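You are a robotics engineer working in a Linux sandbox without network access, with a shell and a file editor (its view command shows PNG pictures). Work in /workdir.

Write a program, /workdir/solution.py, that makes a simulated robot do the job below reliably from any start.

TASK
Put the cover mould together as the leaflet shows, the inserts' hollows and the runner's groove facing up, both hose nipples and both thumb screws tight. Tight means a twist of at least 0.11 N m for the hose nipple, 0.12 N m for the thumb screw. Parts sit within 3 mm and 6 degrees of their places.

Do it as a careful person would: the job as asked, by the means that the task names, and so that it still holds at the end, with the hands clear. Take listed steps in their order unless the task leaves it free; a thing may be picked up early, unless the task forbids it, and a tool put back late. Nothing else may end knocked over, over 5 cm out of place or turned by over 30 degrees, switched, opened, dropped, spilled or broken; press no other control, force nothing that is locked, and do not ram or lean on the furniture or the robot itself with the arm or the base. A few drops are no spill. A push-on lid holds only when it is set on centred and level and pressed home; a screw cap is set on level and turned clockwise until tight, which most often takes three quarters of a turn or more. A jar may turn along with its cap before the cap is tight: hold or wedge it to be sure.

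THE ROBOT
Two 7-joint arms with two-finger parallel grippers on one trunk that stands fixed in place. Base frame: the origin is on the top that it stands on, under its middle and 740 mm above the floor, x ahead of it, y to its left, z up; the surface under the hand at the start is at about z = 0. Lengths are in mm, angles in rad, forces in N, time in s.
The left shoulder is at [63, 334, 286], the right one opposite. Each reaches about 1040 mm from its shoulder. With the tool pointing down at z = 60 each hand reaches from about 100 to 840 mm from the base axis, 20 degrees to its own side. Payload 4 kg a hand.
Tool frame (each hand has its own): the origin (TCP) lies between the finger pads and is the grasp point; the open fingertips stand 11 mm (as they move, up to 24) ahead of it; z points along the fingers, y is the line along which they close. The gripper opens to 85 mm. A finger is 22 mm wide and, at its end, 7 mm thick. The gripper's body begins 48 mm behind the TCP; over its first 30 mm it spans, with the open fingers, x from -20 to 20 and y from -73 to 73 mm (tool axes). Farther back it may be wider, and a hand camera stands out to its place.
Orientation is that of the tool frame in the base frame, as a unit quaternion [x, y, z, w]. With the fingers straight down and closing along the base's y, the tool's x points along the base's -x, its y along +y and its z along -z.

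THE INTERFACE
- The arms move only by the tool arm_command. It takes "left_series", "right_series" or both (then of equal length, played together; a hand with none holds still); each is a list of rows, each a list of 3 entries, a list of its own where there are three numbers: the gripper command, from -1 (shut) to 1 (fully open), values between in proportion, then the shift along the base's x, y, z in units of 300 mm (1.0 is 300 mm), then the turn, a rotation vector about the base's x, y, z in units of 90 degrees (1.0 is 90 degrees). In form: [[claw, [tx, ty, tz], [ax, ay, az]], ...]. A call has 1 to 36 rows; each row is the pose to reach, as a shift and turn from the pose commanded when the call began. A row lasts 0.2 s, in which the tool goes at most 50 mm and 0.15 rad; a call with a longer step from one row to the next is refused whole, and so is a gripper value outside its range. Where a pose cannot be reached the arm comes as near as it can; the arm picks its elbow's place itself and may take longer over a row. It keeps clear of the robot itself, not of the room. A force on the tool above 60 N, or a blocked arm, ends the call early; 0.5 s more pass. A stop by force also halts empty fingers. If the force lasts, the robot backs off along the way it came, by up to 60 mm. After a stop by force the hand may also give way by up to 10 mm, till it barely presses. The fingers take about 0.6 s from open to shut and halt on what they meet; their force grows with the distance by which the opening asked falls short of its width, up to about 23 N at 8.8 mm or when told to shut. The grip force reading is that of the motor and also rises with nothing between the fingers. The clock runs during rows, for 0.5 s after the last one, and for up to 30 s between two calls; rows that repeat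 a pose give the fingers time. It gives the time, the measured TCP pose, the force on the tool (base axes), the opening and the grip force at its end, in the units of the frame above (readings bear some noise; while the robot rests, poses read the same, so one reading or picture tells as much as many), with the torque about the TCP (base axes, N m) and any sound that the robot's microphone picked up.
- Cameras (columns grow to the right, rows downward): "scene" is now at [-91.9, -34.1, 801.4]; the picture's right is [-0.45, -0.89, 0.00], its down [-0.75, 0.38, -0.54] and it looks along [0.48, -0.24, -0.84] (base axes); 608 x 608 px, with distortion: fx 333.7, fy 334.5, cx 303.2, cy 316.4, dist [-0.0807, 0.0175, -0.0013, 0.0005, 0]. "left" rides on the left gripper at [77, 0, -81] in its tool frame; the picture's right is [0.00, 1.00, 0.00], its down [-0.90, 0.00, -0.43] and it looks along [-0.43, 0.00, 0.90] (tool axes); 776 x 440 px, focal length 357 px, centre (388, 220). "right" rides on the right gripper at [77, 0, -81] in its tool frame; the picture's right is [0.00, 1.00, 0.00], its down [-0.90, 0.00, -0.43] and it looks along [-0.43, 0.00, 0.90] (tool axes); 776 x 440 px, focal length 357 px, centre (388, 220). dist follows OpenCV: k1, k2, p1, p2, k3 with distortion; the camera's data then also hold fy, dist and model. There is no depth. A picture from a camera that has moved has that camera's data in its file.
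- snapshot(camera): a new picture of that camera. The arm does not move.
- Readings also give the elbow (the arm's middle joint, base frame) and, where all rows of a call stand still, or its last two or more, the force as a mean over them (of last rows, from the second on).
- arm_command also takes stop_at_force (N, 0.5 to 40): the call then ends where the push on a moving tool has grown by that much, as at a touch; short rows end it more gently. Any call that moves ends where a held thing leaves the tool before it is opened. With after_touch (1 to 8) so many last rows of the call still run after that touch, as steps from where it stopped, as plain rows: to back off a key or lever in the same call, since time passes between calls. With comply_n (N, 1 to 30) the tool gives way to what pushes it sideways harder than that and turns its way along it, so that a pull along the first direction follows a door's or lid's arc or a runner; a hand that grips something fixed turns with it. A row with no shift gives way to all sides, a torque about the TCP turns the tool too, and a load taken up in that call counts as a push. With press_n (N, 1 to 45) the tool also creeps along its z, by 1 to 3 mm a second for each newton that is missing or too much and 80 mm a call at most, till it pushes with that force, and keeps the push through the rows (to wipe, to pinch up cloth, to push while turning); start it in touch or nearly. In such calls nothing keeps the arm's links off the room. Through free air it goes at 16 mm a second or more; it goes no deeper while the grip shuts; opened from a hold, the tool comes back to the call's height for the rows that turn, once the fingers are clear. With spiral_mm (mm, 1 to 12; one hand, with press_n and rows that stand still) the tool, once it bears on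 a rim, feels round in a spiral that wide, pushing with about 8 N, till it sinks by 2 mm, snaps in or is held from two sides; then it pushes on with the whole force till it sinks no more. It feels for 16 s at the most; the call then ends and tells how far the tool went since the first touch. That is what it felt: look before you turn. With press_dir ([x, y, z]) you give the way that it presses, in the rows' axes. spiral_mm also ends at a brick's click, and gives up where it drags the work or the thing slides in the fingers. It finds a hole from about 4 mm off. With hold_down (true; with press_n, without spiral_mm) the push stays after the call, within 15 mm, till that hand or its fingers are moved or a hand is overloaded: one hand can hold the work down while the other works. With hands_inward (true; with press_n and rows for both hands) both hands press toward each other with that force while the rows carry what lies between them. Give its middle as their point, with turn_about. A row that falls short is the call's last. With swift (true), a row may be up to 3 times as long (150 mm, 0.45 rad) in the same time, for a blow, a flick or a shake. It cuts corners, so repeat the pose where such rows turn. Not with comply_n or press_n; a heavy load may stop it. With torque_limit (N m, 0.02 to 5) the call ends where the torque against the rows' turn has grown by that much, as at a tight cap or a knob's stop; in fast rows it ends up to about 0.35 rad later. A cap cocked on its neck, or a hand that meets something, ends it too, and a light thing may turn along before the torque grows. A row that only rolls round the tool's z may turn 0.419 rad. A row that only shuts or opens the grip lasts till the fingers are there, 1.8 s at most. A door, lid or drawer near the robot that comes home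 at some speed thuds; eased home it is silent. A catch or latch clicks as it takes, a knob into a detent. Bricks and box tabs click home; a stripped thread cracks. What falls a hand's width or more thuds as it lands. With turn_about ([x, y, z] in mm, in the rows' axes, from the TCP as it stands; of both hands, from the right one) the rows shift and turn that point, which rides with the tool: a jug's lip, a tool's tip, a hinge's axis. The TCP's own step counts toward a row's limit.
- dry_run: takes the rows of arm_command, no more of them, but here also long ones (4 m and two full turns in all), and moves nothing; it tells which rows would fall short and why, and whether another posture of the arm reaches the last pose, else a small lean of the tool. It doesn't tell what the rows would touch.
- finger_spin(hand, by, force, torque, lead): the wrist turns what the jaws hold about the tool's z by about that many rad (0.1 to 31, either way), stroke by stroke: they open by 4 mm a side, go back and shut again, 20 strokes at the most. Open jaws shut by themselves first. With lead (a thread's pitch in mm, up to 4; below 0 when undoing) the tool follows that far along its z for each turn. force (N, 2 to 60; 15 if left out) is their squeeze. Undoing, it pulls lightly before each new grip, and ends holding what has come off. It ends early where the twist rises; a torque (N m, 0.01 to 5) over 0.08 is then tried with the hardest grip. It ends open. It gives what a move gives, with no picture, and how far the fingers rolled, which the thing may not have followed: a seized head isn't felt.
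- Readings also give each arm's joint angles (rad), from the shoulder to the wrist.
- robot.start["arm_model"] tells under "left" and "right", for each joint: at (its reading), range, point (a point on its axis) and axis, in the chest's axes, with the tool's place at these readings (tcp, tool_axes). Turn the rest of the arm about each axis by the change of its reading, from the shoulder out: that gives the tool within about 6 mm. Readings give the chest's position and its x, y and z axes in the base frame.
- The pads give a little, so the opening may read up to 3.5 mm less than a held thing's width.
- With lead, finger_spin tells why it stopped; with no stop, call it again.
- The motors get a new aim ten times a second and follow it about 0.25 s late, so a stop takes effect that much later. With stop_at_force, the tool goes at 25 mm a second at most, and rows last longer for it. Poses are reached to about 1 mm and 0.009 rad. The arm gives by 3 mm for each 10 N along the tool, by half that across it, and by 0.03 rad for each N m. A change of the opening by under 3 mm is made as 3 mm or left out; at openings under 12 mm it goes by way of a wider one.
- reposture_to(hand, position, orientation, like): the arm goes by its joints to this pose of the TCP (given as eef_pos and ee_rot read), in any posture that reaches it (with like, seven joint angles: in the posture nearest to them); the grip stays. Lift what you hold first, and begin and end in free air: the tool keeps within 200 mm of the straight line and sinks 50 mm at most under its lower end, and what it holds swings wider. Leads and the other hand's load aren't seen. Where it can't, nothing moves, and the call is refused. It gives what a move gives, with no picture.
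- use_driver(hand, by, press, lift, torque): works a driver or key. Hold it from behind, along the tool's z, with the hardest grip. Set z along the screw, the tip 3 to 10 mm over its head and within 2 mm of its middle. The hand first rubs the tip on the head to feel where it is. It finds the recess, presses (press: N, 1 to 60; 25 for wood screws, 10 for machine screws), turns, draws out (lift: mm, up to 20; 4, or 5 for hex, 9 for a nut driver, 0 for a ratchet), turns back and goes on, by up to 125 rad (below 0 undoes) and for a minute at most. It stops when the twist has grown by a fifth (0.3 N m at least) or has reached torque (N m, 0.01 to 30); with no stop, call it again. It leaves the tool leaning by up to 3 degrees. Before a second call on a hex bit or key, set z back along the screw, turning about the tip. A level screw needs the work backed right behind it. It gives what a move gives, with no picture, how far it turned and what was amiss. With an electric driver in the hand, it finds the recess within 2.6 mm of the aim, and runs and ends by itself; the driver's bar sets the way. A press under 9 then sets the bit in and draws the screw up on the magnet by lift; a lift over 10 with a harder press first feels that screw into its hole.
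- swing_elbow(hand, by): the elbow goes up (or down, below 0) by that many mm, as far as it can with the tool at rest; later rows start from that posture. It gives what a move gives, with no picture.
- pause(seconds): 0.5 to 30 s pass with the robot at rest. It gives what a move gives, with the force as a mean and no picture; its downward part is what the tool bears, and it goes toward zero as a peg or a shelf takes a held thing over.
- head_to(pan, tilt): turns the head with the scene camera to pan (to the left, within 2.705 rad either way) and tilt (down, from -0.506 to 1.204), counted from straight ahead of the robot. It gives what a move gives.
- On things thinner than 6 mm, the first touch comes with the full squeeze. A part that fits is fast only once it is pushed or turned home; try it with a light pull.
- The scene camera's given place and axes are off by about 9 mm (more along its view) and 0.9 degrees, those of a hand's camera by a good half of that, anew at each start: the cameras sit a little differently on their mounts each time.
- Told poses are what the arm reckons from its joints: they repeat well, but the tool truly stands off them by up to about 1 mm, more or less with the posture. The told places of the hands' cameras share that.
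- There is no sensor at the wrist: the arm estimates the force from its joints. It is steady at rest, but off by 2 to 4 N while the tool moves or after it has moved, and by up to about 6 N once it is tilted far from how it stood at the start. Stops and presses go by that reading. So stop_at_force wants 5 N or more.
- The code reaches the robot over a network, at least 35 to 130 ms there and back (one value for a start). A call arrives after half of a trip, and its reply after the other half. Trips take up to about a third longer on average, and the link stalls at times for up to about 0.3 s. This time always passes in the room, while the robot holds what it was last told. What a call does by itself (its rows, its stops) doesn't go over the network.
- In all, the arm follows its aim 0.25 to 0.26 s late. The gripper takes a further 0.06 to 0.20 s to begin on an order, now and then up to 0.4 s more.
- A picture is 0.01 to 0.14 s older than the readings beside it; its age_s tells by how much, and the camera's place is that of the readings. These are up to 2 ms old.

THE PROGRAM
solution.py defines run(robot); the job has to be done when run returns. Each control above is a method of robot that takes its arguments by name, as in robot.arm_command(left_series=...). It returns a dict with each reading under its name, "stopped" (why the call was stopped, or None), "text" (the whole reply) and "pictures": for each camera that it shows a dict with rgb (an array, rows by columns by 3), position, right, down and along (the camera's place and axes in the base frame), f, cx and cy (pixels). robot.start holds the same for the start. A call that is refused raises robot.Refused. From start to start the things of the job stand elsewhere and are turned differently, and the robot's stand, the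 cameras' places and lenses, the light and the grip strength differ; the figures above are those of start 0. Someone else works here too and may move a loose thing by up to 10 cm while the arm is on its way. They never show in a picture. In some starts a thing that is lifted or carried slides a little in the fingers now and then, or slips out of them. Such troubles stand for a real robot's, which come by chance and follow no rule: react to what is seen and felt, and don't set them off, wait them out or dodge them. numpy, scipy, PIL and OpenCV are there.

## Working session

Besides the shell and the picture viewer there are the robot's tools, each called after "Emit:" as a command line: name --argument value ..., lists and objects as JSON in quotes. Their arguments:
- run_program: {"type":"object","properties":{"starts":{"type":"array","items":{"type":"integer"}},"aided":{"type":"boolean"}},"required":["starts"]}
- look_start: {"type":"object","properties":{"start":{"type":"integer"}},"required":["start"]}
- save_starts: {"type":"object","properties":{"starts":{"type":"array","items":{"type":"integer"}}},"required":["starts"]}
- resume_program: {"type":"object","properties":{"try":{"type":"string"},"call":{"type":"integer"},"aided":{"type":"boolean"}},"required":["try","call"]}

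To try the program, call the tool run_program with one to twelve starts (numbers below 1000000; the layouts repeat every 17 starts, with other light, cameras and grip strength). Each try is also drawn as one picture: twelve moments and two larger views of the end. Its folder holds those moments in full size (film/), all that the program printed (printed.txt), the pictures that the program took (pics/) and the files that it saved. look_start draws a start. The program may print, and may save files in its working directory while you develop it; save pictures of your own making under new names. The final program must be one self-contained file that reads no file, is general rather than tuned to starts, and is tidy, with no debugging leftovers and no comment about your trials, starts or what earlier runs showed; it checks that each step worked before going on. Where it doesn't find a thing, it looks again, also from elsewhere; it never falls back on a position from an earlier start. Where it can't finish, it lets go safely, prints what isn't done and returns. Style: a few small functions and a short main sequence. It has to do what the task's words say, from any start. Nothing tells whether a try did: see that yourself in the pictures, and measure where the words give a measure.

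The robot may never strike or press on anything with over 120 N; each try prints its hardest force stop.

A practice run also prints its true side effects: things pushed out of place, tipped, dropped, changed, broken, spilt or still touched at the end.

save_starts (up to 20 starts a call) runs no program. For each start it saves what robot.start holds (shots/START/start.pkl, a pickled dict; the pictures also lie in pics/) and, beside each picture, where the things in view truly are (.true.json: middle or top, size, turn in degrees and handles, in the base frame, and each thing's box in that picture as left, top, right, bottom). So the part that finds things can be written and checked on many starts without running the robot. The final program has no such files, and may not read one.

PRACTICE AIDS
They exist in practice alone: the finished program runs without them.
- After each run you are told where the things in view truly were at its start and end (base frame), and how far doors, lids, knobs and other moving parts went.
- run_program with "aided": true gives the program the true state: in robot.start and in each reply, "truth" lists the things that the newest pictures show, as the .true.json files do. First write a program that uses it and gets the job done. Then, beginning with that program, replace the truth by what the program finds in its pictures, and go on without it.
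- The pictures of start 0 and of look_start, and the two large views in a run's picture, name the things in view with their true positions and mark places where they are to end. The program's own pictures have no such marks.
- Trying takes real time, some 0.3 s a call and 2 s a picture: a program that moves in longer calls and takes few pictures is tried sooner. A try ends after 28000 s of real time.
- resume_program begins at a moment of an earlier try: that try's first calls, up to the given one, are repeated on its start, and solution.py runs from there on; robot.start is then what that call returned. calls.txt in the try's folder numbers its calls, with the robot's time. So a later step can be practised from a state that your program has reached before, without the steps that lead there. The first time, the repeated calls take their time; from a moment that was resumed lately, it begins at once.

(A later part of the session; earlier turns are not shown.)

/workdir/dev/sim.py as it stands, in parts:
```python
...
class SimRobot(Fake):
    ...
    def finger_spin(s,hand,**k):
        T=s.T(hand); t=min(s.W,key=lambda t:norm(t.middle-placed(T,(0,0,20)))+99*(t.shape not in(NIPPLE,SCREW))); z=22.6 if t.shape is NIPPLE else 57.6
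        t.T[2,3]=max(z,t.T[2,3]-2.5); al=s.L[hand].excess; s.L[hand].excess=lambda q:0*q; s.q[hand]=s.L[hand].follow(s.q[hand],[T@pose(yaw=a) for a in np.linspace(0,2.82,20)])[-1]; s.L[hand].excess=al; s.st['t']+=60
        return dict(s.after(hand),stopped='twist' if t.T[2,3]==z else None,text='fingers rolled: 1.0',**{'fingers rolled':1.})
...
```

Emit:
run_program --starts '[26,27,28,29,30,31,32,33]' --aided true

```text
start 26: the program ran to its end; ended at 3406 s after 972 calls; force stops 0; side effects: none; picture: runs/013_start26/film.png
truly, at the start (base frame, mm): runner bar middle [210.0, 344.0, 15.0], turned 147.0 degrees; cavity insert middle [259.0, 254.0, 15.0], turned 103.0 degrees; cavity insert middle [448.0, 141.0, 15.0], turned 9.0 degrees; cavity insert middle [176.0, 35.0, 15.0], turned 98.0 degrees; cavity insert middle [579.0, 267.0, 15.0], turned -149.0 degrees; guide pillar middle [310.0, -213.0, 34.0], turned -90.0 degrees; guide pillar middle [310.0, -263.0, 34.0], turned -90.0 degrees; guide pillar middle [310.0, -313.0, 34.0], turned -90.0 degrees; guide pillar middle [310.0, -363.0, 34.0], turned -90.0 degrees; top plate middle [456.0, -1.0, 10.0], turned -92.0 degrees; guide bush middle [435.0, -284.0, 9.0], turned 84.0 degrees; guide bush middle [202.0, -93.0, 9.0], turned -49.0 degrees; guide bush middle [528.0, -301.0, 9.0], turned -34.0 degrees; guide bush middle [393.0, -217.0, 9.0], turned -38.0 degrees; sprue bush middle [540.0, -353.0, 15.0], turned 35.0 degrees; locating ring middle [469.0, -207.0, 5.0], turned -75.0 degrees
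truly, at the end (base frame, mm): guide pillar middle [255.0, -99.0, 42.0], turned -57.0 degrees; guide pillar middle [255.0, 57.0, 42.0], turned -99.0 degrees; guide pillar middle [347.0, -99.0, 42.0], turned -11.0 degrees; guide pillar middle [346.0, 58.0, 42.0], turned 41.0 degrees; top plate middle [301.0, -21.0, 52.0], turned -90.0 degrees; guide bush middle [255.0, 57.0, 51.0], turned 105.0 degrees; guide bush middle [347.0, 57.0, 51.0], turned -111.0 degrees; guide bush middle [347.0, -99.0, 51.0], turned 130.0 degrees; guide bush middle [255.0, -99.0, 51.0], turned 41.0 degrees; sprue bush middle [301.0, -21.0, 57.0], turned 79.0 degrees; locating ring middle [300.0, -21.0, 67.0], turned -89.0 degrees; hose nipple middle [300.0, -141.0, 43.0], turned -92.0 degrees; hose nipple middle [300.0, 101.0, 43.0], turned 73.0 degrees; thumb screw middle [301.0, 0.0, 73.0], turned -90.0 degrees; thumb screw middle [301.0, -42.0, 73.0], turned 106.0 degrees; orange plug middle [269.0, 576.0, 6.0], turned -90.0 degrees
robot time 3406.1 calls 971 pictures 301 cpu 2679 ['Not done: a guide pillar is not in its place.']

start 27: the program ran to its end; ended at 2064 s after 676 calls; force stops 0; side effects: none; picture: runs/013_start27/film.png
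truly, at the start (base frame, mm): runner bar middle [541.0, 254.0, 15.0], turned 51.0 degrees; cavity insert middle [319.0, 264.0, 15.0], turned -137.0 degrees; cavity insert middle [475.0, 149.0, 15.0], turned 19.0 degrees; cavity insert middle [414.0, 356.0, 15.0], turned -123.0 degrees; cavity insert middle [66.0, 147.0, 15.0], turned 86.0 degrees; guide pillar middle [310.0, -213.0, 34.0], turned -90.0 degrees; guide pillar middle [310.0, -263.0, 34.0], turned -90.0 degrees; guide pillar middle [310.0, -313.0, 34.0], turned -90.0 degrees; top plate middle [453.0, 17.0, 10.0], turned -91.0 degrees; guide bush middle [510.0, -117.0, 9.0], turned 99.0 degrees; guide bush middle [379.0, -226.0, 9.0], turned 163.0 degrees; guide bush middle [431.0, -384.0, 9.0], turned -155.0 degrees; guide bush middle [492.0, -176.0, 9.0], turned -85.0 degrees; sprue bush middle [126.0, 11.0, 15.0], turned 136.0 degrees; locating ring middle [545.0, -282.0, 5.0], turned -175.0 degrees; hose nipple middle [187.0, 10.0, 20.0], turned -119.0 degrees
truly, at the end (base frame, mm): guide pillar middle [253.0, -98.0, 42.0], turned -57.0 degrees; guide pillar middle [253.0, 58.0, 42.0], turned -102.0 degrees; guide pillar middle [345.0, -98.0, 42.0], turned -13.0 degrees; guide pillar middle [346.0, 58.0, 42.0], turned 45.0 degrees; top plate middle [298.0, -21.0, 52.0], turned -90.0 degrees; guide bush middle [253.0, 57.0, 51.0], turned 2.0 degrees; guide bush middle [253.0, -99.0, 51.0], turned -135.0 degrees; guide bush middle [345.0, -99.0, 51.0], turned -102.0 degrees; guide bush middle [171.0, 29.0, 13.0], turned 134.0 degrees; sprue bush middle [126.0, 11.0, 15.0], turned 136.0 degrees; locating ring middle [545.0, -282.0, 5.0], turned -175.0 degrees; hose nipple middle [300.0,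 101.0, 43.0], turned 143.0 degrees; hose nipple middle [300.0, -141.0, 43.0], turned 105.0 degrees; thumb screw middle [114.0, -227.0, 15.0], turned 137.0 degrees; thumb screw middle [165.0, -53.0, 15.0], turned 40.0 degrees; orange plug middle [269.0, 576.0, 6.0], turned -90.0 degrees
robot time 2064.3 calls 675 pictures 199 cpu 1535 ['Not done: a guide pillar is not in its place.']

start 28: the program ran to its end; ended at 2181 s after 717 calls; force stops 0; side effects: none; picture: runs/013_start28/film.png
truly, at the start (base frame, mm): runner bar middle [337.0, 160.0, 15.0], turned -155.0 degrees; cavity insert middle [218.0, 225.0, 15.0], turned 170.0 degrees; cavity insert middle [284.0, 319.0, 15.0], turned 12.0 degrees; cavity insert middle [160.0, 134.0, 15.0], turned -75.0 degrees; cavity insert middle [577.0, 261.0, 15.0], turned -50.0 degrees; guide pillar middle [310.0, -213.0, 34.0], turned -90.0 degrees; guide pillar middle [310.0, -263.0, 34.0], turned -90.0 degrees; guide pillar middle [310.0, -313.0, 34.0], turned -90.0 degrees; guide pillar middle [310.0, -363.0, 34.0], turned -90.0 degrees; top plate middle [446.0, -9.0, 10.0], turned -91.0 degrees; guide bush middle [169.0, -241.0, 9.0], turned 108.0 degrees; guide bush middle [376.0, -255.0, 9.0], turned -74.0 degrees; guide bush middle [187.0, -56.0, 9.0], turned -113.0 degrees; guide bush middle [368.0, -195.0, 9.0], turned 77.0 degrees; sprue bush middle [477.0, -240.0, 15.0], turned -138.0 degrees; locating ring middle [506.0, -354.0, 5.0], turned -174.0 degrees
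truly, at the end (base frame, mm): runner bar middle [300.0, -20.0, 27.0], turned 90.0 degrees; guide pillar middle [255.0, -98.0, 42.0], turned -56.0 degrees; guide pillar middle [347.0, -98.0, 42.0], turned -42.0 degrees; guide pillar middle [254.0, 58.0, 42.0], turned -101.0 degrees; guide pillar middle [346.0, 59.0, 42.0], turned 35.0 degrees; top plate middle [301.0, -20.0, 52.0], turned -89.0 degrees; guide bush middle [345.0, 59.0, 51.0], turned 48.0 degrees; guide bush middle [347.0, -97.0, 51.0], turned -8.0 degrees; guide bush middle [253.0, 58.0, 51.0], turned -167.0 degrees; guide bush middle [255.0, -98.0, 51.0], turned 112.0 degrees; sprue bush middle [301.0, -20.0, 57.0], turned -101.0 degrees; locating ring middle [301.0, -19.0, 67.0], turned -90.0 degrees; hose nipple middle [300.0, -141.0, 43.0], turned -22.0 degrees; hose nipple middle [300.0, 101.0, 43.0], turned -2.0 degrees; thumb screw middle [300.0, 1.0, 73.0], turned 87.0 degrees; thumb screw middle [301.0, -41.0, 73.0], turned 0.0 degrees
robot time 2181.0 calls 717 pictures 199 cpu 428 []

start 29: the program ran to its end; ended at 1609 s after 413 calls; force stops 0; side effects: none; picture: runs/013_start29/film.png
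truly, at the start (base frame, mm): runner bar middle [143.0, -34.0, 15.0], turned 59.0 degrees; cavity insert middle [402.0, 152.0, 15.0], turned 136.0 degrees; cavity insert middle [265.0, 106.0, 15.0], turned -91.0 degrees; cavity insert middle [471.0, 56.0, 15.0], turned 75.0 degrees; cavity insert middle [459.0, -24.0, 15.0], turned -24.0 degrees; guide pillar middle [310.0, -413.0, 34.0], turned -90.0 degrees; guide pillar middle [310.0, -463.0, 34.0], turned -90.0 degrees; guide pillar middle [310.0, -513.0, 34.0], turned -90.0 degrees; guide pillar middle [310.0, -563.0, 34.0], turned -90.0 degrees; top plate middle [460.0, -190.0, 10.0], turned -90.0 degrees; guide bush middle [457.0, -406.0, 9.0], turned -80.0 degrees; guide bush middle [393.0, -445.0, 9.0], turned 21.0 degrees; sprue bush middle [228.0, -406.0, 15.0], turned -109.0 degrees; locating ring middle [431.0, -525.0, 5.0], turned -117.0 degrees; hose nipple middle [189.0, -207.0, 20.0], turned 163.0 degrees; hose nipple middle [393.0, -325.0, 20.0], turned -121.0 degrees
truly, at the end (base frame, mm): runner bar middle [143.0, -34.0, 15.0], turned 59.0 degrees; cavity insert middle [402.0, 152.0, 15.0], turned 136.0 degrees; cavity insert middle [265.0, 106.0, 15.0], turned -91.0 degrees; cavity insert middle [471.0, 56.0, 15.0], turned 75.0 degrees; cavity insert middle [459.0, -24.0, 15.0], turned -24.0 degrees; guide pillar middle [310.0, -413.0, 34.0], turned -90.0 degrees; guide pillar middle [310.0, -463.0, 34.0], turned -90.0 degrees; guide pillar middle [310.0, -513.0, 34.0], turned -90.0 degrees; guide pillar middle [310.0, -563.0, 34.0], turned -90.0 degrees; top plate middle [460.0, -190.0, 10.0], turned -90.0 degrees; guide bush middle [457.0, -406.0, 9.0], turned -80.0 degrees; guide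 bush middle [109.0, -484.0, 9.0], turned 38.0 degrees; guide bush middle [184.0, -535.0, 9.0], turned -145.0 degrees; guide bush middle [393.0, -445.0, 9.0], turned 21.0 degrees; sprue bush middle [228.0, -406.0, 15.0], turned -109.0 degrees; locating ring middle [431.0, -525.0, 5.0], turned -117.0 degrees
robot time 1609.0 calls 413 pictures 161 cpu 3953 ['Not done: a runner bar is not in its place.']

start 30: the program ran to its end; ended at 708 s after 216 calls; force stops 0; side effects: none; picture: runs/013_start30/film.png
truly, at the start (base frame, mm): runner bar middle [314.0, 185.0, 15.0], turned 45.0 degrees; cavity insert middle [174.0, 114.0, 15.0], turned 13.0 degrees; cavity insert middle [340.0, 320.0, 15.0], turned -136.0 degrees; cavity insert middle [458.0, 356.0, 15.0], turned 57.0 degrees; cavity insert middle [149.0, 251.0, 15.0], turned 73.0 degrees; guide pillar middle [310.0, -213.0, 34.0], turned -90.0 degrees; guide pillar middle [310.0, -263.0, 34.0], turned -90.0 degrees; guide pillar middle [310.0, -313.0, 34.0], turned -90.0 degrees; guide pillar middle [310.0, -363.0, 34.0], turned -90.0 degrees; top plate middle [451.0, 60.0, 10.0], turned -97.0 degrees; guide bush middle [187.0, 48.0, 9.0], turned -11.0 degrees; guide bush middle [392.0, -240.0, 9.0], turned 117.0 degrees; guide bush middle [80.0, -200.0, 9.0], turned 19.0 degrees; guide bush middle [423.0, -328.0, 9.0], turned 142.0 degrees; sprue bush middle [489.0, -163.0, 15.0], turned -69.0 degrees; locating ring middle [419.0, -107.0, 5.0], turned -12.0 degrees
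truly, at the end (base frame, mm): runner bar middle [300.0, -20.0, 27.0], turned -90.0 degrees; cavity insert middle [281.0, -67.0, 27.0], turned 90.0 degrees; cavity insert middle [340.0, 320.0, 15.0], turned -136.0 degrees; cavity insert middle [458.0, 356.0, 15.0], turned 57.0 degrees; cavity insert middle [149.0, 251.0, 15.0], turned 73.0 degrees; guide pillar middle [310.0, -213.0, 34.0], turned -90.0 degrees; guide pillar middle [310.0, -263.0, 34.0], turned -90.0 degrees; guide pillar middle [310.0, -313.0, 34.0], turned -90.0 degrees; guide pillar middle [310.0, -363.0, 34.0], turned -90.0 degrees; top plate middle [451.0, 60.0, 10.0], turned -97.0 degrees; guide bush middle [187.0, 48.0, 9.0], turned -11.0 degrees; guide bush middle [392.0, -240.0, 9.0], turned 117.0 degrees; guide bush middle [80.0, -200.0, 9.0], turned 19.0 degrees; guide bush middle [423.0, -328.0, 9.0], turned 142.0 degrees; sprue bush middle [489.0, -163.0, 15.0], turned -69.0 degrees; locating ring middle [419.0, -107.0, 5.0], turned -12.0 degrees
robot time 708.3 calls 216 pictures 66 cpu 101 ['Not done: a cavity insert is not in its place.']

start 31: the program ran to its end; ended at 6143 s after 1358 calls; force stops 0; side effects: none; picture: runs/013_start31/film.png
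truly, at the start (base frame, mm): runner bar middle [162.0, -161.0, 15.0], turned -147.0 degrees; cavity insert middle [232.0, 80.0, 15.0], turned -129.0 degrees; cavity insert middle [437.0, 19.0, 15.0], turned -120.0 degrees; cavity insert middle [556.0, 101.0, 15.0], turned 123.0 degrees; cavity insert middle [304.0, 157.0, 15.0], turned 20.0 degrees; guide pillar middle [310.0, -413.0, 34.0], turned -90.0 degrees; guide pillar middle [310.0, -463.0, 34.0], turned -90.0 degrees; guide pillar middle [310.0, -513.0, 34.0], turned -90.0 degrees; guide pillar middle [310.0, -563.0, 34.0], turned -90.0 degrees; top plate middle [460.0, -190.0, 10.0], turned -90.0 degrees; guide bush middle [455.0, -531.0, 9.0], turned 53.0 degrees; guide bush middle [176.0, -234.0, 9.0], turned 173.0 degrees; guide bush middle [487.0, -434.0, 9.0], turned 55.0 degrees; sprue bush middle [528.0, -525.0, 15.0], turned 63.0 degrees; locating ring middle [406.0, -446.0, 5.0], turned -155.0 degrees; hose nipple middle [155.0, -319.0, 20.0], turned 176.0 degrees
truly, at the end (base frame, mm): runner bar middle [300.0, -220.0, 27.0], turned -91.0 degrees; guide pillar middle [252.0, -297.0, 42.0], turned -56.0 degrees; guide pillar middle [254.0, -142.0, 42.0], turned -87.0 degrees; guide pillar middle [345.0, -298.0, 42.0], turned 11.0 degrees; guide pillar middle [346.0, -142.0, 42.0], turned 123.0 degrees; top plate middle [299.0, -220.0, 52.0], turned -91.0 degrees; guide bush middle [254.0, -141.0, 51.0], turned -20.0 degrees; guide bush middle [344.0, -299.0, 51.0], turned -11.0 degrees; guide bush middle [346.0, -143.0, 51.0], turned 77.0 degrees; guide bush middle [252.0, -297.0, 51.0], turned 69.0 degrees; sprue bush middle [298.0, -220.0, 57.0], turned 123.0 degrees; locating ring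 middle [298.0, -220.0, 67.0], turned -90.0 degrees; hose nipple middle [300.0, -99.0, 43.0], turned 93.0 degrees; hose nipple middle [299.0, -341.0, 43.0], turned -22.0 degrees; thumb screw middle [299.0, -199.0, 73.0], turned 66.0 degrees; thumb screw middle [298.0, -241.0, 73.0], turned -164.0 degrees
robot time 6143.0 calls 1358 pictures 404 cpu 237 []

start 32: the program ran to its end; ended at 674 s after 203 calls; force stops 0; side effects: none; picture: runs/013_start32/film.png
truly, at the start (base frame, mm): runner bar middle [154.0, -342.0, 15.0], turned 172.0 degrees; cavity insert middle [146.0, -79.0, 15.0], turned 97.0 degrees; cavity insert middle [434.0, -100.0, 15.0], turned -165.0 degrees; cavity insert middle [332.0, -90.0, 15.0], turned -121.0 degrees; cavity insert middle [516.0, 1.0, 15.0], turned -153.0 degrees; guide pillar middle [310.0, -513.0, 34.0], turned -90.0 degrees; guide pillar middle [310.0, -563.0, 34.0], turned -90.0 degrees; guide pillar middle [310.0, -613.0, 34.0], turned -90.0 degrees; guide pillar middle [310.0, -663.0, 34.0], turned -90.0 degrees; top plate middle [449.0, -268.0, 10.0], turned -89.0 degrees; guide bush middle [397.0, -471.0, 9.0], turned -53.0 degrees; guide bush middle [499.0, -414.0, 9.0], turned -89.0 degrees; guide bush middle [489.0, -532.0, 9.0], turned 132.0 degrees; guide bush middle [51.0, -567.0, 9.0], turned -49.0 degrees; sprue bush middle [376.0, -622.0, 15.0], turned 61.0 degrees; locating ring middle [448.0, -604.0, 5.0], turned 21.0 degrees
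truly, at the end (base frame, mm): runner bar middle [154.0, -342.0, 15.0], turned 172.0 degrees; cavity insert middle [146.0, -79.0, 15.0], turned 97.0 degrees; cavity insert middle [434.0, -100.0, 15.0], turned -165.0 degrees; cavity insert middle [332.0, -90.0, 15.0], turned -121.0 degrees; cavity insert middle [516.0, 1.0, 15.0], turned -153.0 degrees; guide pillar middle [310.0, -513.0, 34.0], turned -90.0 degrees; guide pillar middle [310.0, -563.0, 34.0], turned -90.0 degrees; guide pillar middle [310.0, -613.0, 34.0], turned -90.0 degrees; guide pillar middle [310.0, -663.0, 34.0], turned -90.0 degrees; top plate middle [449.0, -268.0, 10.0], turned -89.0 degrees; guide bush middle [397.0, -471.0, 9.0], turned -53.0 degrees; guide bush middle [499.0, -414.0, 9.0], turned -89.0 degrees; guide bush middle [489.0, -532.0, 9.0], turned 132.0 degrees; guide bush middle [51.0, -567.0, 9.0], turned -49.0 degrees; sprue bush middle [376.0, -622.0, 15.0], turned 61.0 degrees; locating ring middle [448.0, -604.0, 5.0], turned 21.0 degrees
robot time 673.6 calls 203 pictures 60 cpu 30 ['Not done: a runner bar is not in its place.']

start 33: the program ran to its end; ended at 1798 s after 514 calls; force stops 0; side effects: none; picture: runs/013_start33/film.png
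truly, at the start (base frame, mm): runner bar middle [190.0, 118.0, 15.0], turned 8.0 degrees; cavity insert middle [-11.0, 140.0, 15.0], turned -40.0 degrees; cavity insert middle [415.0, 176.0, 15.0], turned 142.0 degrees; cavity insert middle [121.0, 151.0, 15.0], turned -128.0 degrees; cavity insert middle [273.0, 127.0, 15.0], turned 90.0 degrees; guide pillar middle [210.0, -313.0, 34.0], turned -90.0 degrees; guide pillar middle [210.0, -363.0, 34.0], turned -90.0 degrees; guide pillar middle [210.0, -413.0, 34.0], turned -90.0 degrees; top plate middle [359.0, -81.0, 10.0], turned -89.0 degrees; guide bush middle [29.0, -409.0, 9.0], turned 100.0 degrees; guide bush middle [362.0, -452.0, 9.0], turned -177.0 degrees; guide bush middle [426.0, -445.0, 9.0], turned 54.0 degrees; sprue bush middle [61.0, -159.0, 15.0], turned 63.0 degrees; locating ring middle [325.0, -368.0, 5.0], turned 103.0 degrees; hose nipple middle [314.0, -217.0, 20.0], turned -77.0 degrees; hose nipple middle [60.0, -88.0, 20.0], turned 3.0 degrees
truly, at the end (base frame, mm): runner bar middle [200.0, -120.0, 27.0], turned -90.0 degrees; cavity insert middle [219.0, -167.0, 27.0], turned -90.0 degrees; cavity insert middle [219.0, -73.0, 27.0], turned 90.0 degrees; cavity insert middle [181.0, -73.0, 27.0], turned 90.0 degrees; cavity insert middle [181.0, -167.0, 27.0], turned 90.0 degrees; guide pillar middle [210.0, -313.0, 34.0], turned -90.0 degrees; guide pillar middle [210.0, -363.0, 34.0], turned -90.0 degrees; guide pillar middle [210.0, -413.0, 34.0], turned -90.0 degrees; guide pillar middle [210.0, -463.0, 34.0], turned -90.0 degrees; top plate middle [359.0, -81.0, 10.0], turned -89.0 degrees; guide bush middle [29.0, -409.0, 9.0], turned 100.0 degrees; guide bush middle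 [81.0, -484.0, 9.0], turned -42.0 degrees; guide bush middle [362.0, -452.0, 9.0], turned -177.0 degrees; guide bush middle [426.0, -445.0, 9.0], turned 54.0 degrees; sprue bush middle [61.0, -159.0, 15.0], turned 63.0 degrees; locating ring middle [325.0, -368.0, 5.0], turned 103.0 degrees
robot time 1797.9 calls 514 pictures 164 cpu 2885 ['Not done: a runner bar is not in its place.']
```

```bash
cd /workdir/dev; cut -c1-250 o2; cat > tr.sh <<'E'
for r in "$@"; do echo "## $r"; grep -v '^   ?\|^  host\|^  pre \|^  hand\|^  seat\|^  pressed\|^  spun\|^  inspect\|SANK\|finger_spin.*rolled\|^==\|^  turning\|^calib\|^robot time\|^missing \[\]\|^Not done' /workdir/runs/$r/log.txt | sed -z 's/\nTROUBLE/ @/g' | cut -c1-${W:-150} | tail -n +${F:-1} | head -${N:-25}; done
E
N=12 sh tr.sh 013_start29 013_start32 013_start30; grep calib ../runs/013_start{29,32}/log.txt | head -5
```

```text
011_start20 9 [] low [('cavity insert', 0.54, 132), ('stand', 0.46, 106)] off [] 25
011_start21 9 [] low [('stand', 0.41, 85), ('cavity insert', 0.48, 75)] off [] 25
011_start22 9 [] low [('rack', 0.55, 73), ('guide pillar', 0.52, 54), ('guide pillar', 0.51, 56), ('guide pillar', 0.51, 76), ('guide pillar', 0.51, 75), ('thumb screw*', 0.5, 109), ('cavity insert', 0.52, 111), ('thumb screw*', 0.54, 87), ('cavity i
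011_start10 10 [] low [('stand', 0.46, 107), ('cavity insert', 0.48, 115)] off [] 72
009_start18 10 [] low [('thumb screw*', 0.71, 187), ('cavity insert', 0.45, 79), ('hose nipple*', 0.71, 132), ('stand', 0.42, 89), ('guide bush', 0.49, 73)] off [] 45
009_start19 10 [] low [('cavity insert', 0.43, 83), ('stand', 0.45, 102)] off [] 201
009_start24 10 ['rack', 'stand', 'guide pillar', 'guide bush', 'sprue bush', 'locating ring'] low [('thumb screw*', 0.42, 26), ('guide bush', 0.36, 22)] off [('guide pillar', [310.0, -213.0, 34.0]), ('guide pillar', [310.0, -263.0, 34.0]), ('guide pi
## 013_start29
Setback: the right camera's views of the mould don't agree @ [ 310.5 -259.7 109.4] 85.1 # 22
Setback: the right camera's views of the mould don't agree @ [ 300.9 -263.7 109.1] 85.1 # 61
  found rack [ 286.69 -475.95 10. ] [ 0 0 1.] 0.38 []
  found guide pillar [ 311.66 -401.06 34. ] [ 0 0 1.] 0.46 [([310.0, -413.0, 34.0], -90.0, 0)]
  found locating ring [ 434.25 -514.39 5. ] [0 0 1.] 0.43 [([431.0, -525.0, 5.0], -117.0, 0)]
  found cavity insert [448.88 -24.62 10. ] [ 0.4 0.92 0 ] 0.39 [([459.0, -24.0, 15.0], -24.0, 0)]
  found hose nipple [ 178.04 -214.89 20. ] [0 0 1.] 0.39 [([189.0, -207.0, 20.0], 163.0, 0)]
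  found cavity insert [461.66 61.88 15. ] [0 0 1.] 0.41 [([471.0, 56.0, 15.0], 75.0, 0)]
  found guide bush [ 394.83 -435.29 9. ] [ 0 0 1.] 0.49 [([393.0, -445.0, 9.0], 21.0, 0)]
  found guide bush [ 458.7 -394.93 9. ] [ 0 0 1.] 0.45 [([457.0, -406.0, 9.0], -80.0, 0)]
  found cavity insert [253.18 110.8 15. ] [ 0 0 1.] 0.38 [([265.0, 106.0, 15.0], -91.0, 0)]
  found guide bush [ 106.96 -472.78 9. ] [0 0 1.] 0.37 []
## 013_start32
Setback: the right camera's views of the mould don't agree @ [ 311.9 -358.8 109.2] 85.3 # 23
Setback: the right camera's views of the mould don't agree @ [ 311.7 -359. 109.3] 85.3 # 59
Setback: the right camera's views of the mould don't agree @ [ 280.6 -367.8 109.5] 85.3 # 78
Setback: the right camera's views of the mould don't agree @ [ 310.7 -359.2 109. ] 85.3 # 97
Setback: the right camera's views of the mould don't agree @ [ 281.5 -367.3 109.4] 85.3 # 116
Setback: the right camera's views of the mould don't agree @ [ 310.8 -359. 109.3] 85.3 # 141
Setback: the right camera's views of the mould don't agree @ [ 311.2 -359.6 109.2] 85.3 # 160
Setback: the right camera's views of the mould don't agree @ [ 281.6 -367.5 109.5] 85.3 # 179
Setback: the right camera's views of the mould don't agree @ [ 310.6 -359.3 109.3] 85.3 # 198
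## 013_start30
Setback: the left camera's views of the mould don't agree @ [285.6 -69.4 109.5] 85.2 # 90
Setback: the left camera's views of the mould don't agree @ [284.9 -67. 109.7] 85.2 # 105
Setback: the left camera's views of the mould don't agree @ [283.8 -67.8 110. ] 85.2 # 120
Setback: the left camera's views of the mould don't agree @ [286.5 -69.9 109. ] 85.2 # 135
Setback: the left camera's views of the mould don't agree @ [284.6 -67.9 109.5] 85.2 # 150
Setback: the left camera's views of the mould don't agree @ [284.6 -67.4 108.9] 85.2 # 165
Setback: the left camera's views of the mould don't agree @ [285.7 -69.4 109.3] 85.2 # 180
Setback: the left camera's views of the mould don't agree @ [285.3 -67.8 109.7] 85.2 # 195
Setback: the left camera's views of the mould don't agree @ [284.4 -68. 109.7] 85.2 # 210
../runs/013_start29/log.txt:calib right 5 [ 301.65 -219.46 0 ] 0.2961 0.37 [ 11.67 -6.99 10.59 -1.75 0.08 -17.55]
../runs/013_start29/log.txt:calib left 5 [ 299.45 -219.48 0 ] 0.0034 0.95 [ 2.16 0.58 0.64 -0.49 -0.64 -0.6 ]
../runs/013_start29/log.txt:calib right 5 [ 292.49 -222.55 0 ] 0.1682 0.34 [ 15.5 10.2 13.49 2.65 -1.7 -10.11]
../runs/013_start29/log.txt:calib right 5 [ 290.18 -226.99 0 ] 0.0124 0.54 [-6.44 -3.46 10.33 -0.11 0.12 -1.09]
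../runs/013_start32/log.txt:calib right 5 [ 301.62 -319.36 0 ] 0.2921 0.37 [ 10.2 -9.02 11.31 -1.7 0.44 -17.32]
```

```bash
cd /workdir/dev; wc -l src/*; cat build.sh; ls /workdir /workdir/dev; cat src/a_shapes.py
```

```text
  268 src/a_shapes.py
  191 src/b_view.py
   50 src/b_view0.py
  295 src/c_arm.py
  175 src/d_find.py
  192 src/e_bench.py
  141 src/f_plan.py
  347 src/g_work.py
   68 src/spy.py
   67 src/x1.py
   33 src/x2.py
   16 src/x3.py
 1843 total
cd /workdir/dev/src
cat a_shapes.py b_view.py c_arm.py d_find.py e_bench.py f_plan.py g_work.py > ../all.py
if [ "$1" = final ]; then grep -v '#D$' ../all.py > /workdir/solution.py; else cat ../all.py $1 spy.py > /workdir/solution.py; fi
[ -n "$DROP" ] && sed -i "s/^DROP = .*/DROP = $DROP/" /workdir/solution.py
python3 -c "exec(open('/workdir/solution.py').read())"
/workdir:
dev
pics
runs
shots
solution.py
start0
view

/workdir/dev:
all.py
ba.py
ba2.py
ba3.py
build.sh
cc.py
cl.sh
ed.py
fake.py
h.py
k1.py
k2.py
k3.py
k4.py
lib0.py
mont.py
o1
o2
prof.py
prof2.py
prof3.py
q1.py
q2.py
q3.py
q4.py
q5.py
rp.py
shots.pkl
sim.py
src
src_v1
src_v2
t0.py
t1.py
t2.py
t3.py
t4.py
t5.py
t6.py
t7.py
t8.py
t9.py
tr.sh
tt.py
u.py
v.py
"""Puts the cover mould together: runner bar, inserts, hose nipples, pillars,
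top plate, guide bushes, sprue bush, locating ring and thumb screws.

Every part is found in the hand cameras' pictures by fitting its known shape to
their edges. Lengths are in mm, angles in rad, poses are 4 x 4 matrices.
"""
from copy import copy
from dataclasses import dataclass
from itertools import product

import cv2
import numpy as np
from numpy.linalg import inv, norm
from scipy.ndimage import gaussian_filter1d
from scipy.spatial.transform import Rotation

PI = np.pi
SIDES = (-1, 1)


class Trouble(Exception):
    """A step did not work."""


# ---------------------------------------------------------------- poses

def pose(xyz=(0, 0, 0), yaw=0.0, pitch=0.0, roll=0.0):
    T = np.eye(4)
    T[:3, :3] = turn((0, 0, yaw)) @ turn((0, pitch, 0)) @ turn((roll, 0, 0))
    T[:3, 3] = xyz
    return T


def turn(vector):
    return cv2.Rodrigues(np.array(vector, float))[0]


def placed(T, points):
    return np.asarray(points, float) @ T[:3, :3].T + T[:3, 3]


def step_between(a, b):
    """Shift and rotation vector, in the base's axes, that take a to b."""
    spin = Rotation.from_matrix(b[:3, :3] @ a[:3, :3].T).as_rotvec()
    return np.concatenate([b[:3, 3] - a[:3, 3], spin])


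def stepped(T, step):
    T = T.copy()
    T[:3, 3] += step[:3]
    if len(step) > 3:
        T[:3, :3] = turn(step[3:]) @ T[:3, :3]
    return T


def raised(T, by):
    return stepped(T, (0, 0, by))


def line(a, b, stride=40.0):
    """Poses from a (left out) to b, close enough to each other to be rows."""
    step = step_between(a, b)
    n = int(max(norm(step[:3]) / stride, norm(step[3:]) / 0.13)) + 1
    return [stepped(a, step * (i + 1) / n) for i in range(n)]


def heading(T):
    return np.arctan2(T[1, 0], T[0, 0])


def apart(a, b):
    """Distance between two poses, seen from above."""
    return norm(a[:2, 3] - b[:2, 3])


# ---------------------------------------------------------------- shapes

def block(a, b, z0, z1, x=0.0, y=0.0):
    """A solid: middle, half sizes, radius of its upright edges."""
    return (x, y, (z0 + z1) / 2, a, b, (z1 - z0) / 2, 0.0)


def drum(r, z0, z1):
    return block(r, r, z0, z1)[:6] + (r,)


def circle(r, z, x=0.0, y=0.0):
    """An edge: rows of a point and its tangent."""
    a = np.linspace(0, 2 * PI, int(12 + 2.5 * r), endpoint=False)
    c, s, o = np.cos(a), np.sin(a), 0 * a
    return np.c_[x + r * c, y + r * s, z + o, -s, c, o]


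def segment(a, b):
    a, b = np.array(a, float), np.array(b, float)
    length = norm(b - a)
    along = np.linspace(1.5, length - 1.5, int(2 + length ** 0.7))[:, None]
    tangent = (b - a) / length
    return np.c_[a + along * tangent, 0 * along + tangent]


def oblong(a, b, z, x=0.0, y=0.0):
    ends = [(x - a, y - b, z), (x + a, y - b, z), (x + a, y + b, z), (x - a, y + b, z)]
    return np.vstack([segment(ends[i - 1], ends[i]) for i in range(4)])


def rims(solid):
    """The edges of a solid."""
    x, y, z, a, b, h, r = solid
    if r:
        return [circle(r, z + h * s) for s in SIDES]
    posts = [segment((x + a * i, y + b * j, z - h), (x + a * i, y + b * j, z + h))
             for i, j in product(SIDES, SIDES)]
    return [oblong(a, b, z + h * s, x, y) for s in SIDES] + posts


class Shape:
    """A kind of thing: its solids, its edges, its colour and the ways in which it can rest."""

    def __init__(self, name, solids, marks=(), colour=None, rests=(), edges=None, hollow=()):
        self.name, self.solids, self.colour, self.hollow = name, solids, colour, hollow
        self.hull = np.vstack([rim for s in solids for rim in rims(s)])
        self.edges = np.vstack([*(edges or [self.hull]), *marks])
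        self.height = self.hull[:, 2].max()
        self.middle = np.array([0, 0, self.height / 2])
        self.radius = norm(self.hull[:, :3] - self.middle, axis=1).max()
        self.rests = [self.resting(pose(pitch=a, roll=b)) for a, b in [(0, 0), *rests]]
        self.round = all(s[6] for s in solids) and np.allclose(
            (self.edges[:, :2] * self.edges[:, 3:5]).sum(1), 0)

    def resting(self, T):
        """The pose in which it lies on the mat over the origin, turned like T."""
        T = stepped(T, -placed(T, self.middle))
        return raised(T, -placed(T, self.hull[:, :3])[:, 2].min())

    def balls(self):
        """Balls (x, y, z, radius) along its edges."""
        picks = np.unique(self.hull[:, :3] // 11, axis=0, return_index=True)[1]
        return np.c_[self.hull[picks, :3], np.full(len(picks), 7.0)]


@dataclass(eq=False)
class Thing:
    shape: Shape
    T: np.ndarray
    score: float = 0.0  # the share of its edges that the pictures show
    sight: float = 0.0  # how many edge points they should show

    @property
    def evidence(self):
        return (self.score - 0.2) * self.sight

    @property
    def middle(self):
        return placed(self.T, self.shape.middle)

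    @property
    def upright(self):
        return self.T[2, 2] > 0.97

    def outline(self, eye):
        """Points and tangents of its edges, its drums' flanks and its hollow's walls that face eye."""
        edges = [self.shape.edges]
        ex, ey, _ = eye = placed(inv(self.T), eye)
        for wall in self.shape.hollow:
            x, y, _, tx, ty, _ = wall.T
            edges.append(wall[tx * (ey - y) - ty * (ex - x) > 0.15 * norm(eye)])
        for (_, _, z, _, _, h, r), s in product(self.shape.solids, SIDES):
            if 0 < r < np.hypot(ex, ey):
                a = np.arctan2(ey, ex) + s * np.arccos(r / np.hypot(ex, ey))
                x, y = r * np.cos(a), r * np.sin(a)
                edges.append(segment((x, y, z - h), (x, y, z + h)))
        edges = np.vstack(edges)
        return placed(self.T, edges[:, :3]), edges[:, 3:] @ self.T[:3, :3].T


class Solids:
    """The solids of some things, for asking about distances and lines of sight."""

    def __init__(self, things):
        rows = [(inv(t.T), s) for t in things for s in t.shape.solids]
        frames, self.sizes = (np.array(part) for part in zip(*rows))
        self.axes = frames[:, :3, :3]
        self.origins = frames[:, :3, 3] - self.sizes[:, :3]

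    def local(self, points):
        return self.axes @ points.reshape(-1, 3).T + self.origins[:, :, None]

    def gap(self, points):
        x, y, z = (np.abs(self.local(points)) - self.sizes[:, 3:6, None]).swapaxes(0, 1)
        radius = self.sizes[:, 6:]
        flat = corner_gap(x + radius, y + radius) - radius
        return corner_gap(flat, z).min(0).reshape(points.shape[:-1])

    def hide(self, points, eye):
        start = self.local(eye)
        ray = self.local(points) - start + 1e-9
        half = self.sizes[:, 3:6, None] - 0.15
        middle, spread = -start / ray, half / np.abs(ray)
        enter, leave = (middle - spread).max(1), (middle + spread).min(1)
        a, b = (ray[:, :2] ** 2).sum(1), (ray[:, :2] * start[:, :2]).sum(1)
        radius = np.where(self.sizes[:, 6:] > 0, half[:, 0], 1e5)
        root = np.sqrt(np.maximum(b * b - a * ((start[:, :2] ** 2).sum(1) - radius ** 2), 0))
        enter, leave = np.maximum(enter, (-b - root) / a), np.minimum(leave, (root - b) / a)
        return (np.minimum(leave, 1) > np.maximum(enter, 0)).any(0)


def corner_gap(a, b):
    return np.where(np.minimum(a, b) > 0, np.sqrt(a * a + b * b), np.maximum(a, b))


CORNERS = [(46 * i, 78 * j) for i, j in product(SIDES, SIDES)]
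POCKETS = [(19 * i, 47 * j) for i, j in product(SIDES, SIDES)]
PORTS = [(0, 121 * j) for j in SIDES]
TAPS = [(0, 21 * j) for j in SIDES]
SOCKETS = list(product((-25.5, 25.5), (-75, -25, 25, 75), [4]))
ON_SIDE, ON_END, INVERTED = (PI / 2, 0), (0, PI / 2), (PI, 0)

BASE = Shape(
    "mould base", [block(62.5, 95, 0, 30), block(62.5, 135, 0, 12), block(16, 135, 0, 30)],
    edges=[oblong(62.5, 95, 30), oblong(28.5, 7.5, 30)]
    + [oblong(10.5, 36.5, 30, *p) for p in POCKETS] + [circle(7.35, 30, *p) for p in CORNERS]
    + [circle(5, 30, *p) for p in PORTS] + [oblong(16, 20, 30, 0, 115 * j) for j in SIDES])
RUNNER = Shape(
    "runner bar", [block(28, 7, 0, 30)],
    [segment((19 * s, -7, 30), (19 * s, 7, 30)) for s in SIDES],
    "warm", [ON_SIDE, ON_END, INVERTED], hollow=[oblong(21, 2, 30)])
INSERT = Shape(
    "cavity insert", [block(10, 36, 0, 30)], [], "grey", [ON_SIDE, ON_END, INVERTED],
    hollow=[segment((6.7 * s, -24 * s, 30), (6.7 * s, 24 * s, 30)) for s in SIDES]
    + [end[s * end[:, 1] > 24] for s in SIDES for end in [circle(6.7, 30, 0, 24 * s)]])
NIPPLE = Shape(
    "hose nipple", [drum(4.1, 0, 40), drum(11.1, 7.5, 18.3), drum(5.25, 22, 37)], [],
    "warm", [ON_SIDE, (1.88, 0)],
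    [circle(*c) for c in [(4.2, 0), (11.15, 7.5), (10.3, 18.9), (4.45, 18.8), (4.1, 40)]])
PILLAR = Shape(
    "guide pillar", [drum(7, 2.2, 57.8), drum(5, 0, 60)], [], "grey", [ON_SIDE])
PLATE = Shape(
    "top plate", [block(62.5, 95, 0, 8), block(22, 36, 8, 20)], colour="grey",
    edges=[oblong(62.5, 95, 8), oblong(22, 36, 20), circle(6.3, 20)]
    + [circle(11.3, 8, *p) for p in CORNERS] + [circle(2.75, 20, *p) for p in TAPS])
BUSH = Shape(
    "guide bush", [drum(10.9, 0, 8.3), drum(13.8, 8.3, 18)], [circle(7.6, z) for z in (0, 18)],
    "warm", [ON_SIDE, INVERTED])
SPRUE = Shape(
    "sprue bush", [drum(6, 0, 20), drum(12, 20, 28.3), drum(10.6, 28.3, 30)], [circle(6, 30)],
    "grey", [ON_SIDE, (1.28, 0), INVERTED])
RING = Shape(
    "locating ring", [drum(28.7, 0, 10)],
    [circle(12.5, 10)] + [circle(2.75, 10, *p) for p in TAPS], "red")
SCREW = Shape(
    "thumb screw", [drum(2.4, 0, 20), drum(5, 14.5, 20), drum(9.1, 17.7, 28.9), drum(8.1, 22, 30)], [],
    "grey", [ON_SIDE, INVERTED])
RACK = Shape("rack", [block(46, 98, 0, 20)], colour="warm", edges=[oblong(46, 98, 20)])
STAND = Shape("stand", [drum(18, 0, 24)], [circle(6.5, 24)], "warm")
LEAFLET = Shape("leaflet", [block(155, 210, -100, 0, x=155)])
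LEAFLET_SLOPE = 1.05
NEIGHBOURS = Shape("other jobs' things, left of the base",
                   [block(300, 1000, 0, 70, 240, 1580), block(200, 1000, 0, 300, 400, 1540)])
WALL = Shape("wall", [block(500, 3000, -100, 2000, x=500)])
TABLE = Shape("table", [block(3000, 3000, -500, 0)])
MAST = Shape("mast", [drum(52, 0, 400), block(60, 40, 400, 900, x=-100)])
ARM_FOOT = Shape("arm's foot", [drum(48, 0, 200), drum(70, 200, 340)])


def fingertip(opening):
    """How far the fingertips stand ahead of the TCP."""
    return np.sqrt(57.1 ** 2 - (opening / 2 - 5) ** 2) - 32.8
```

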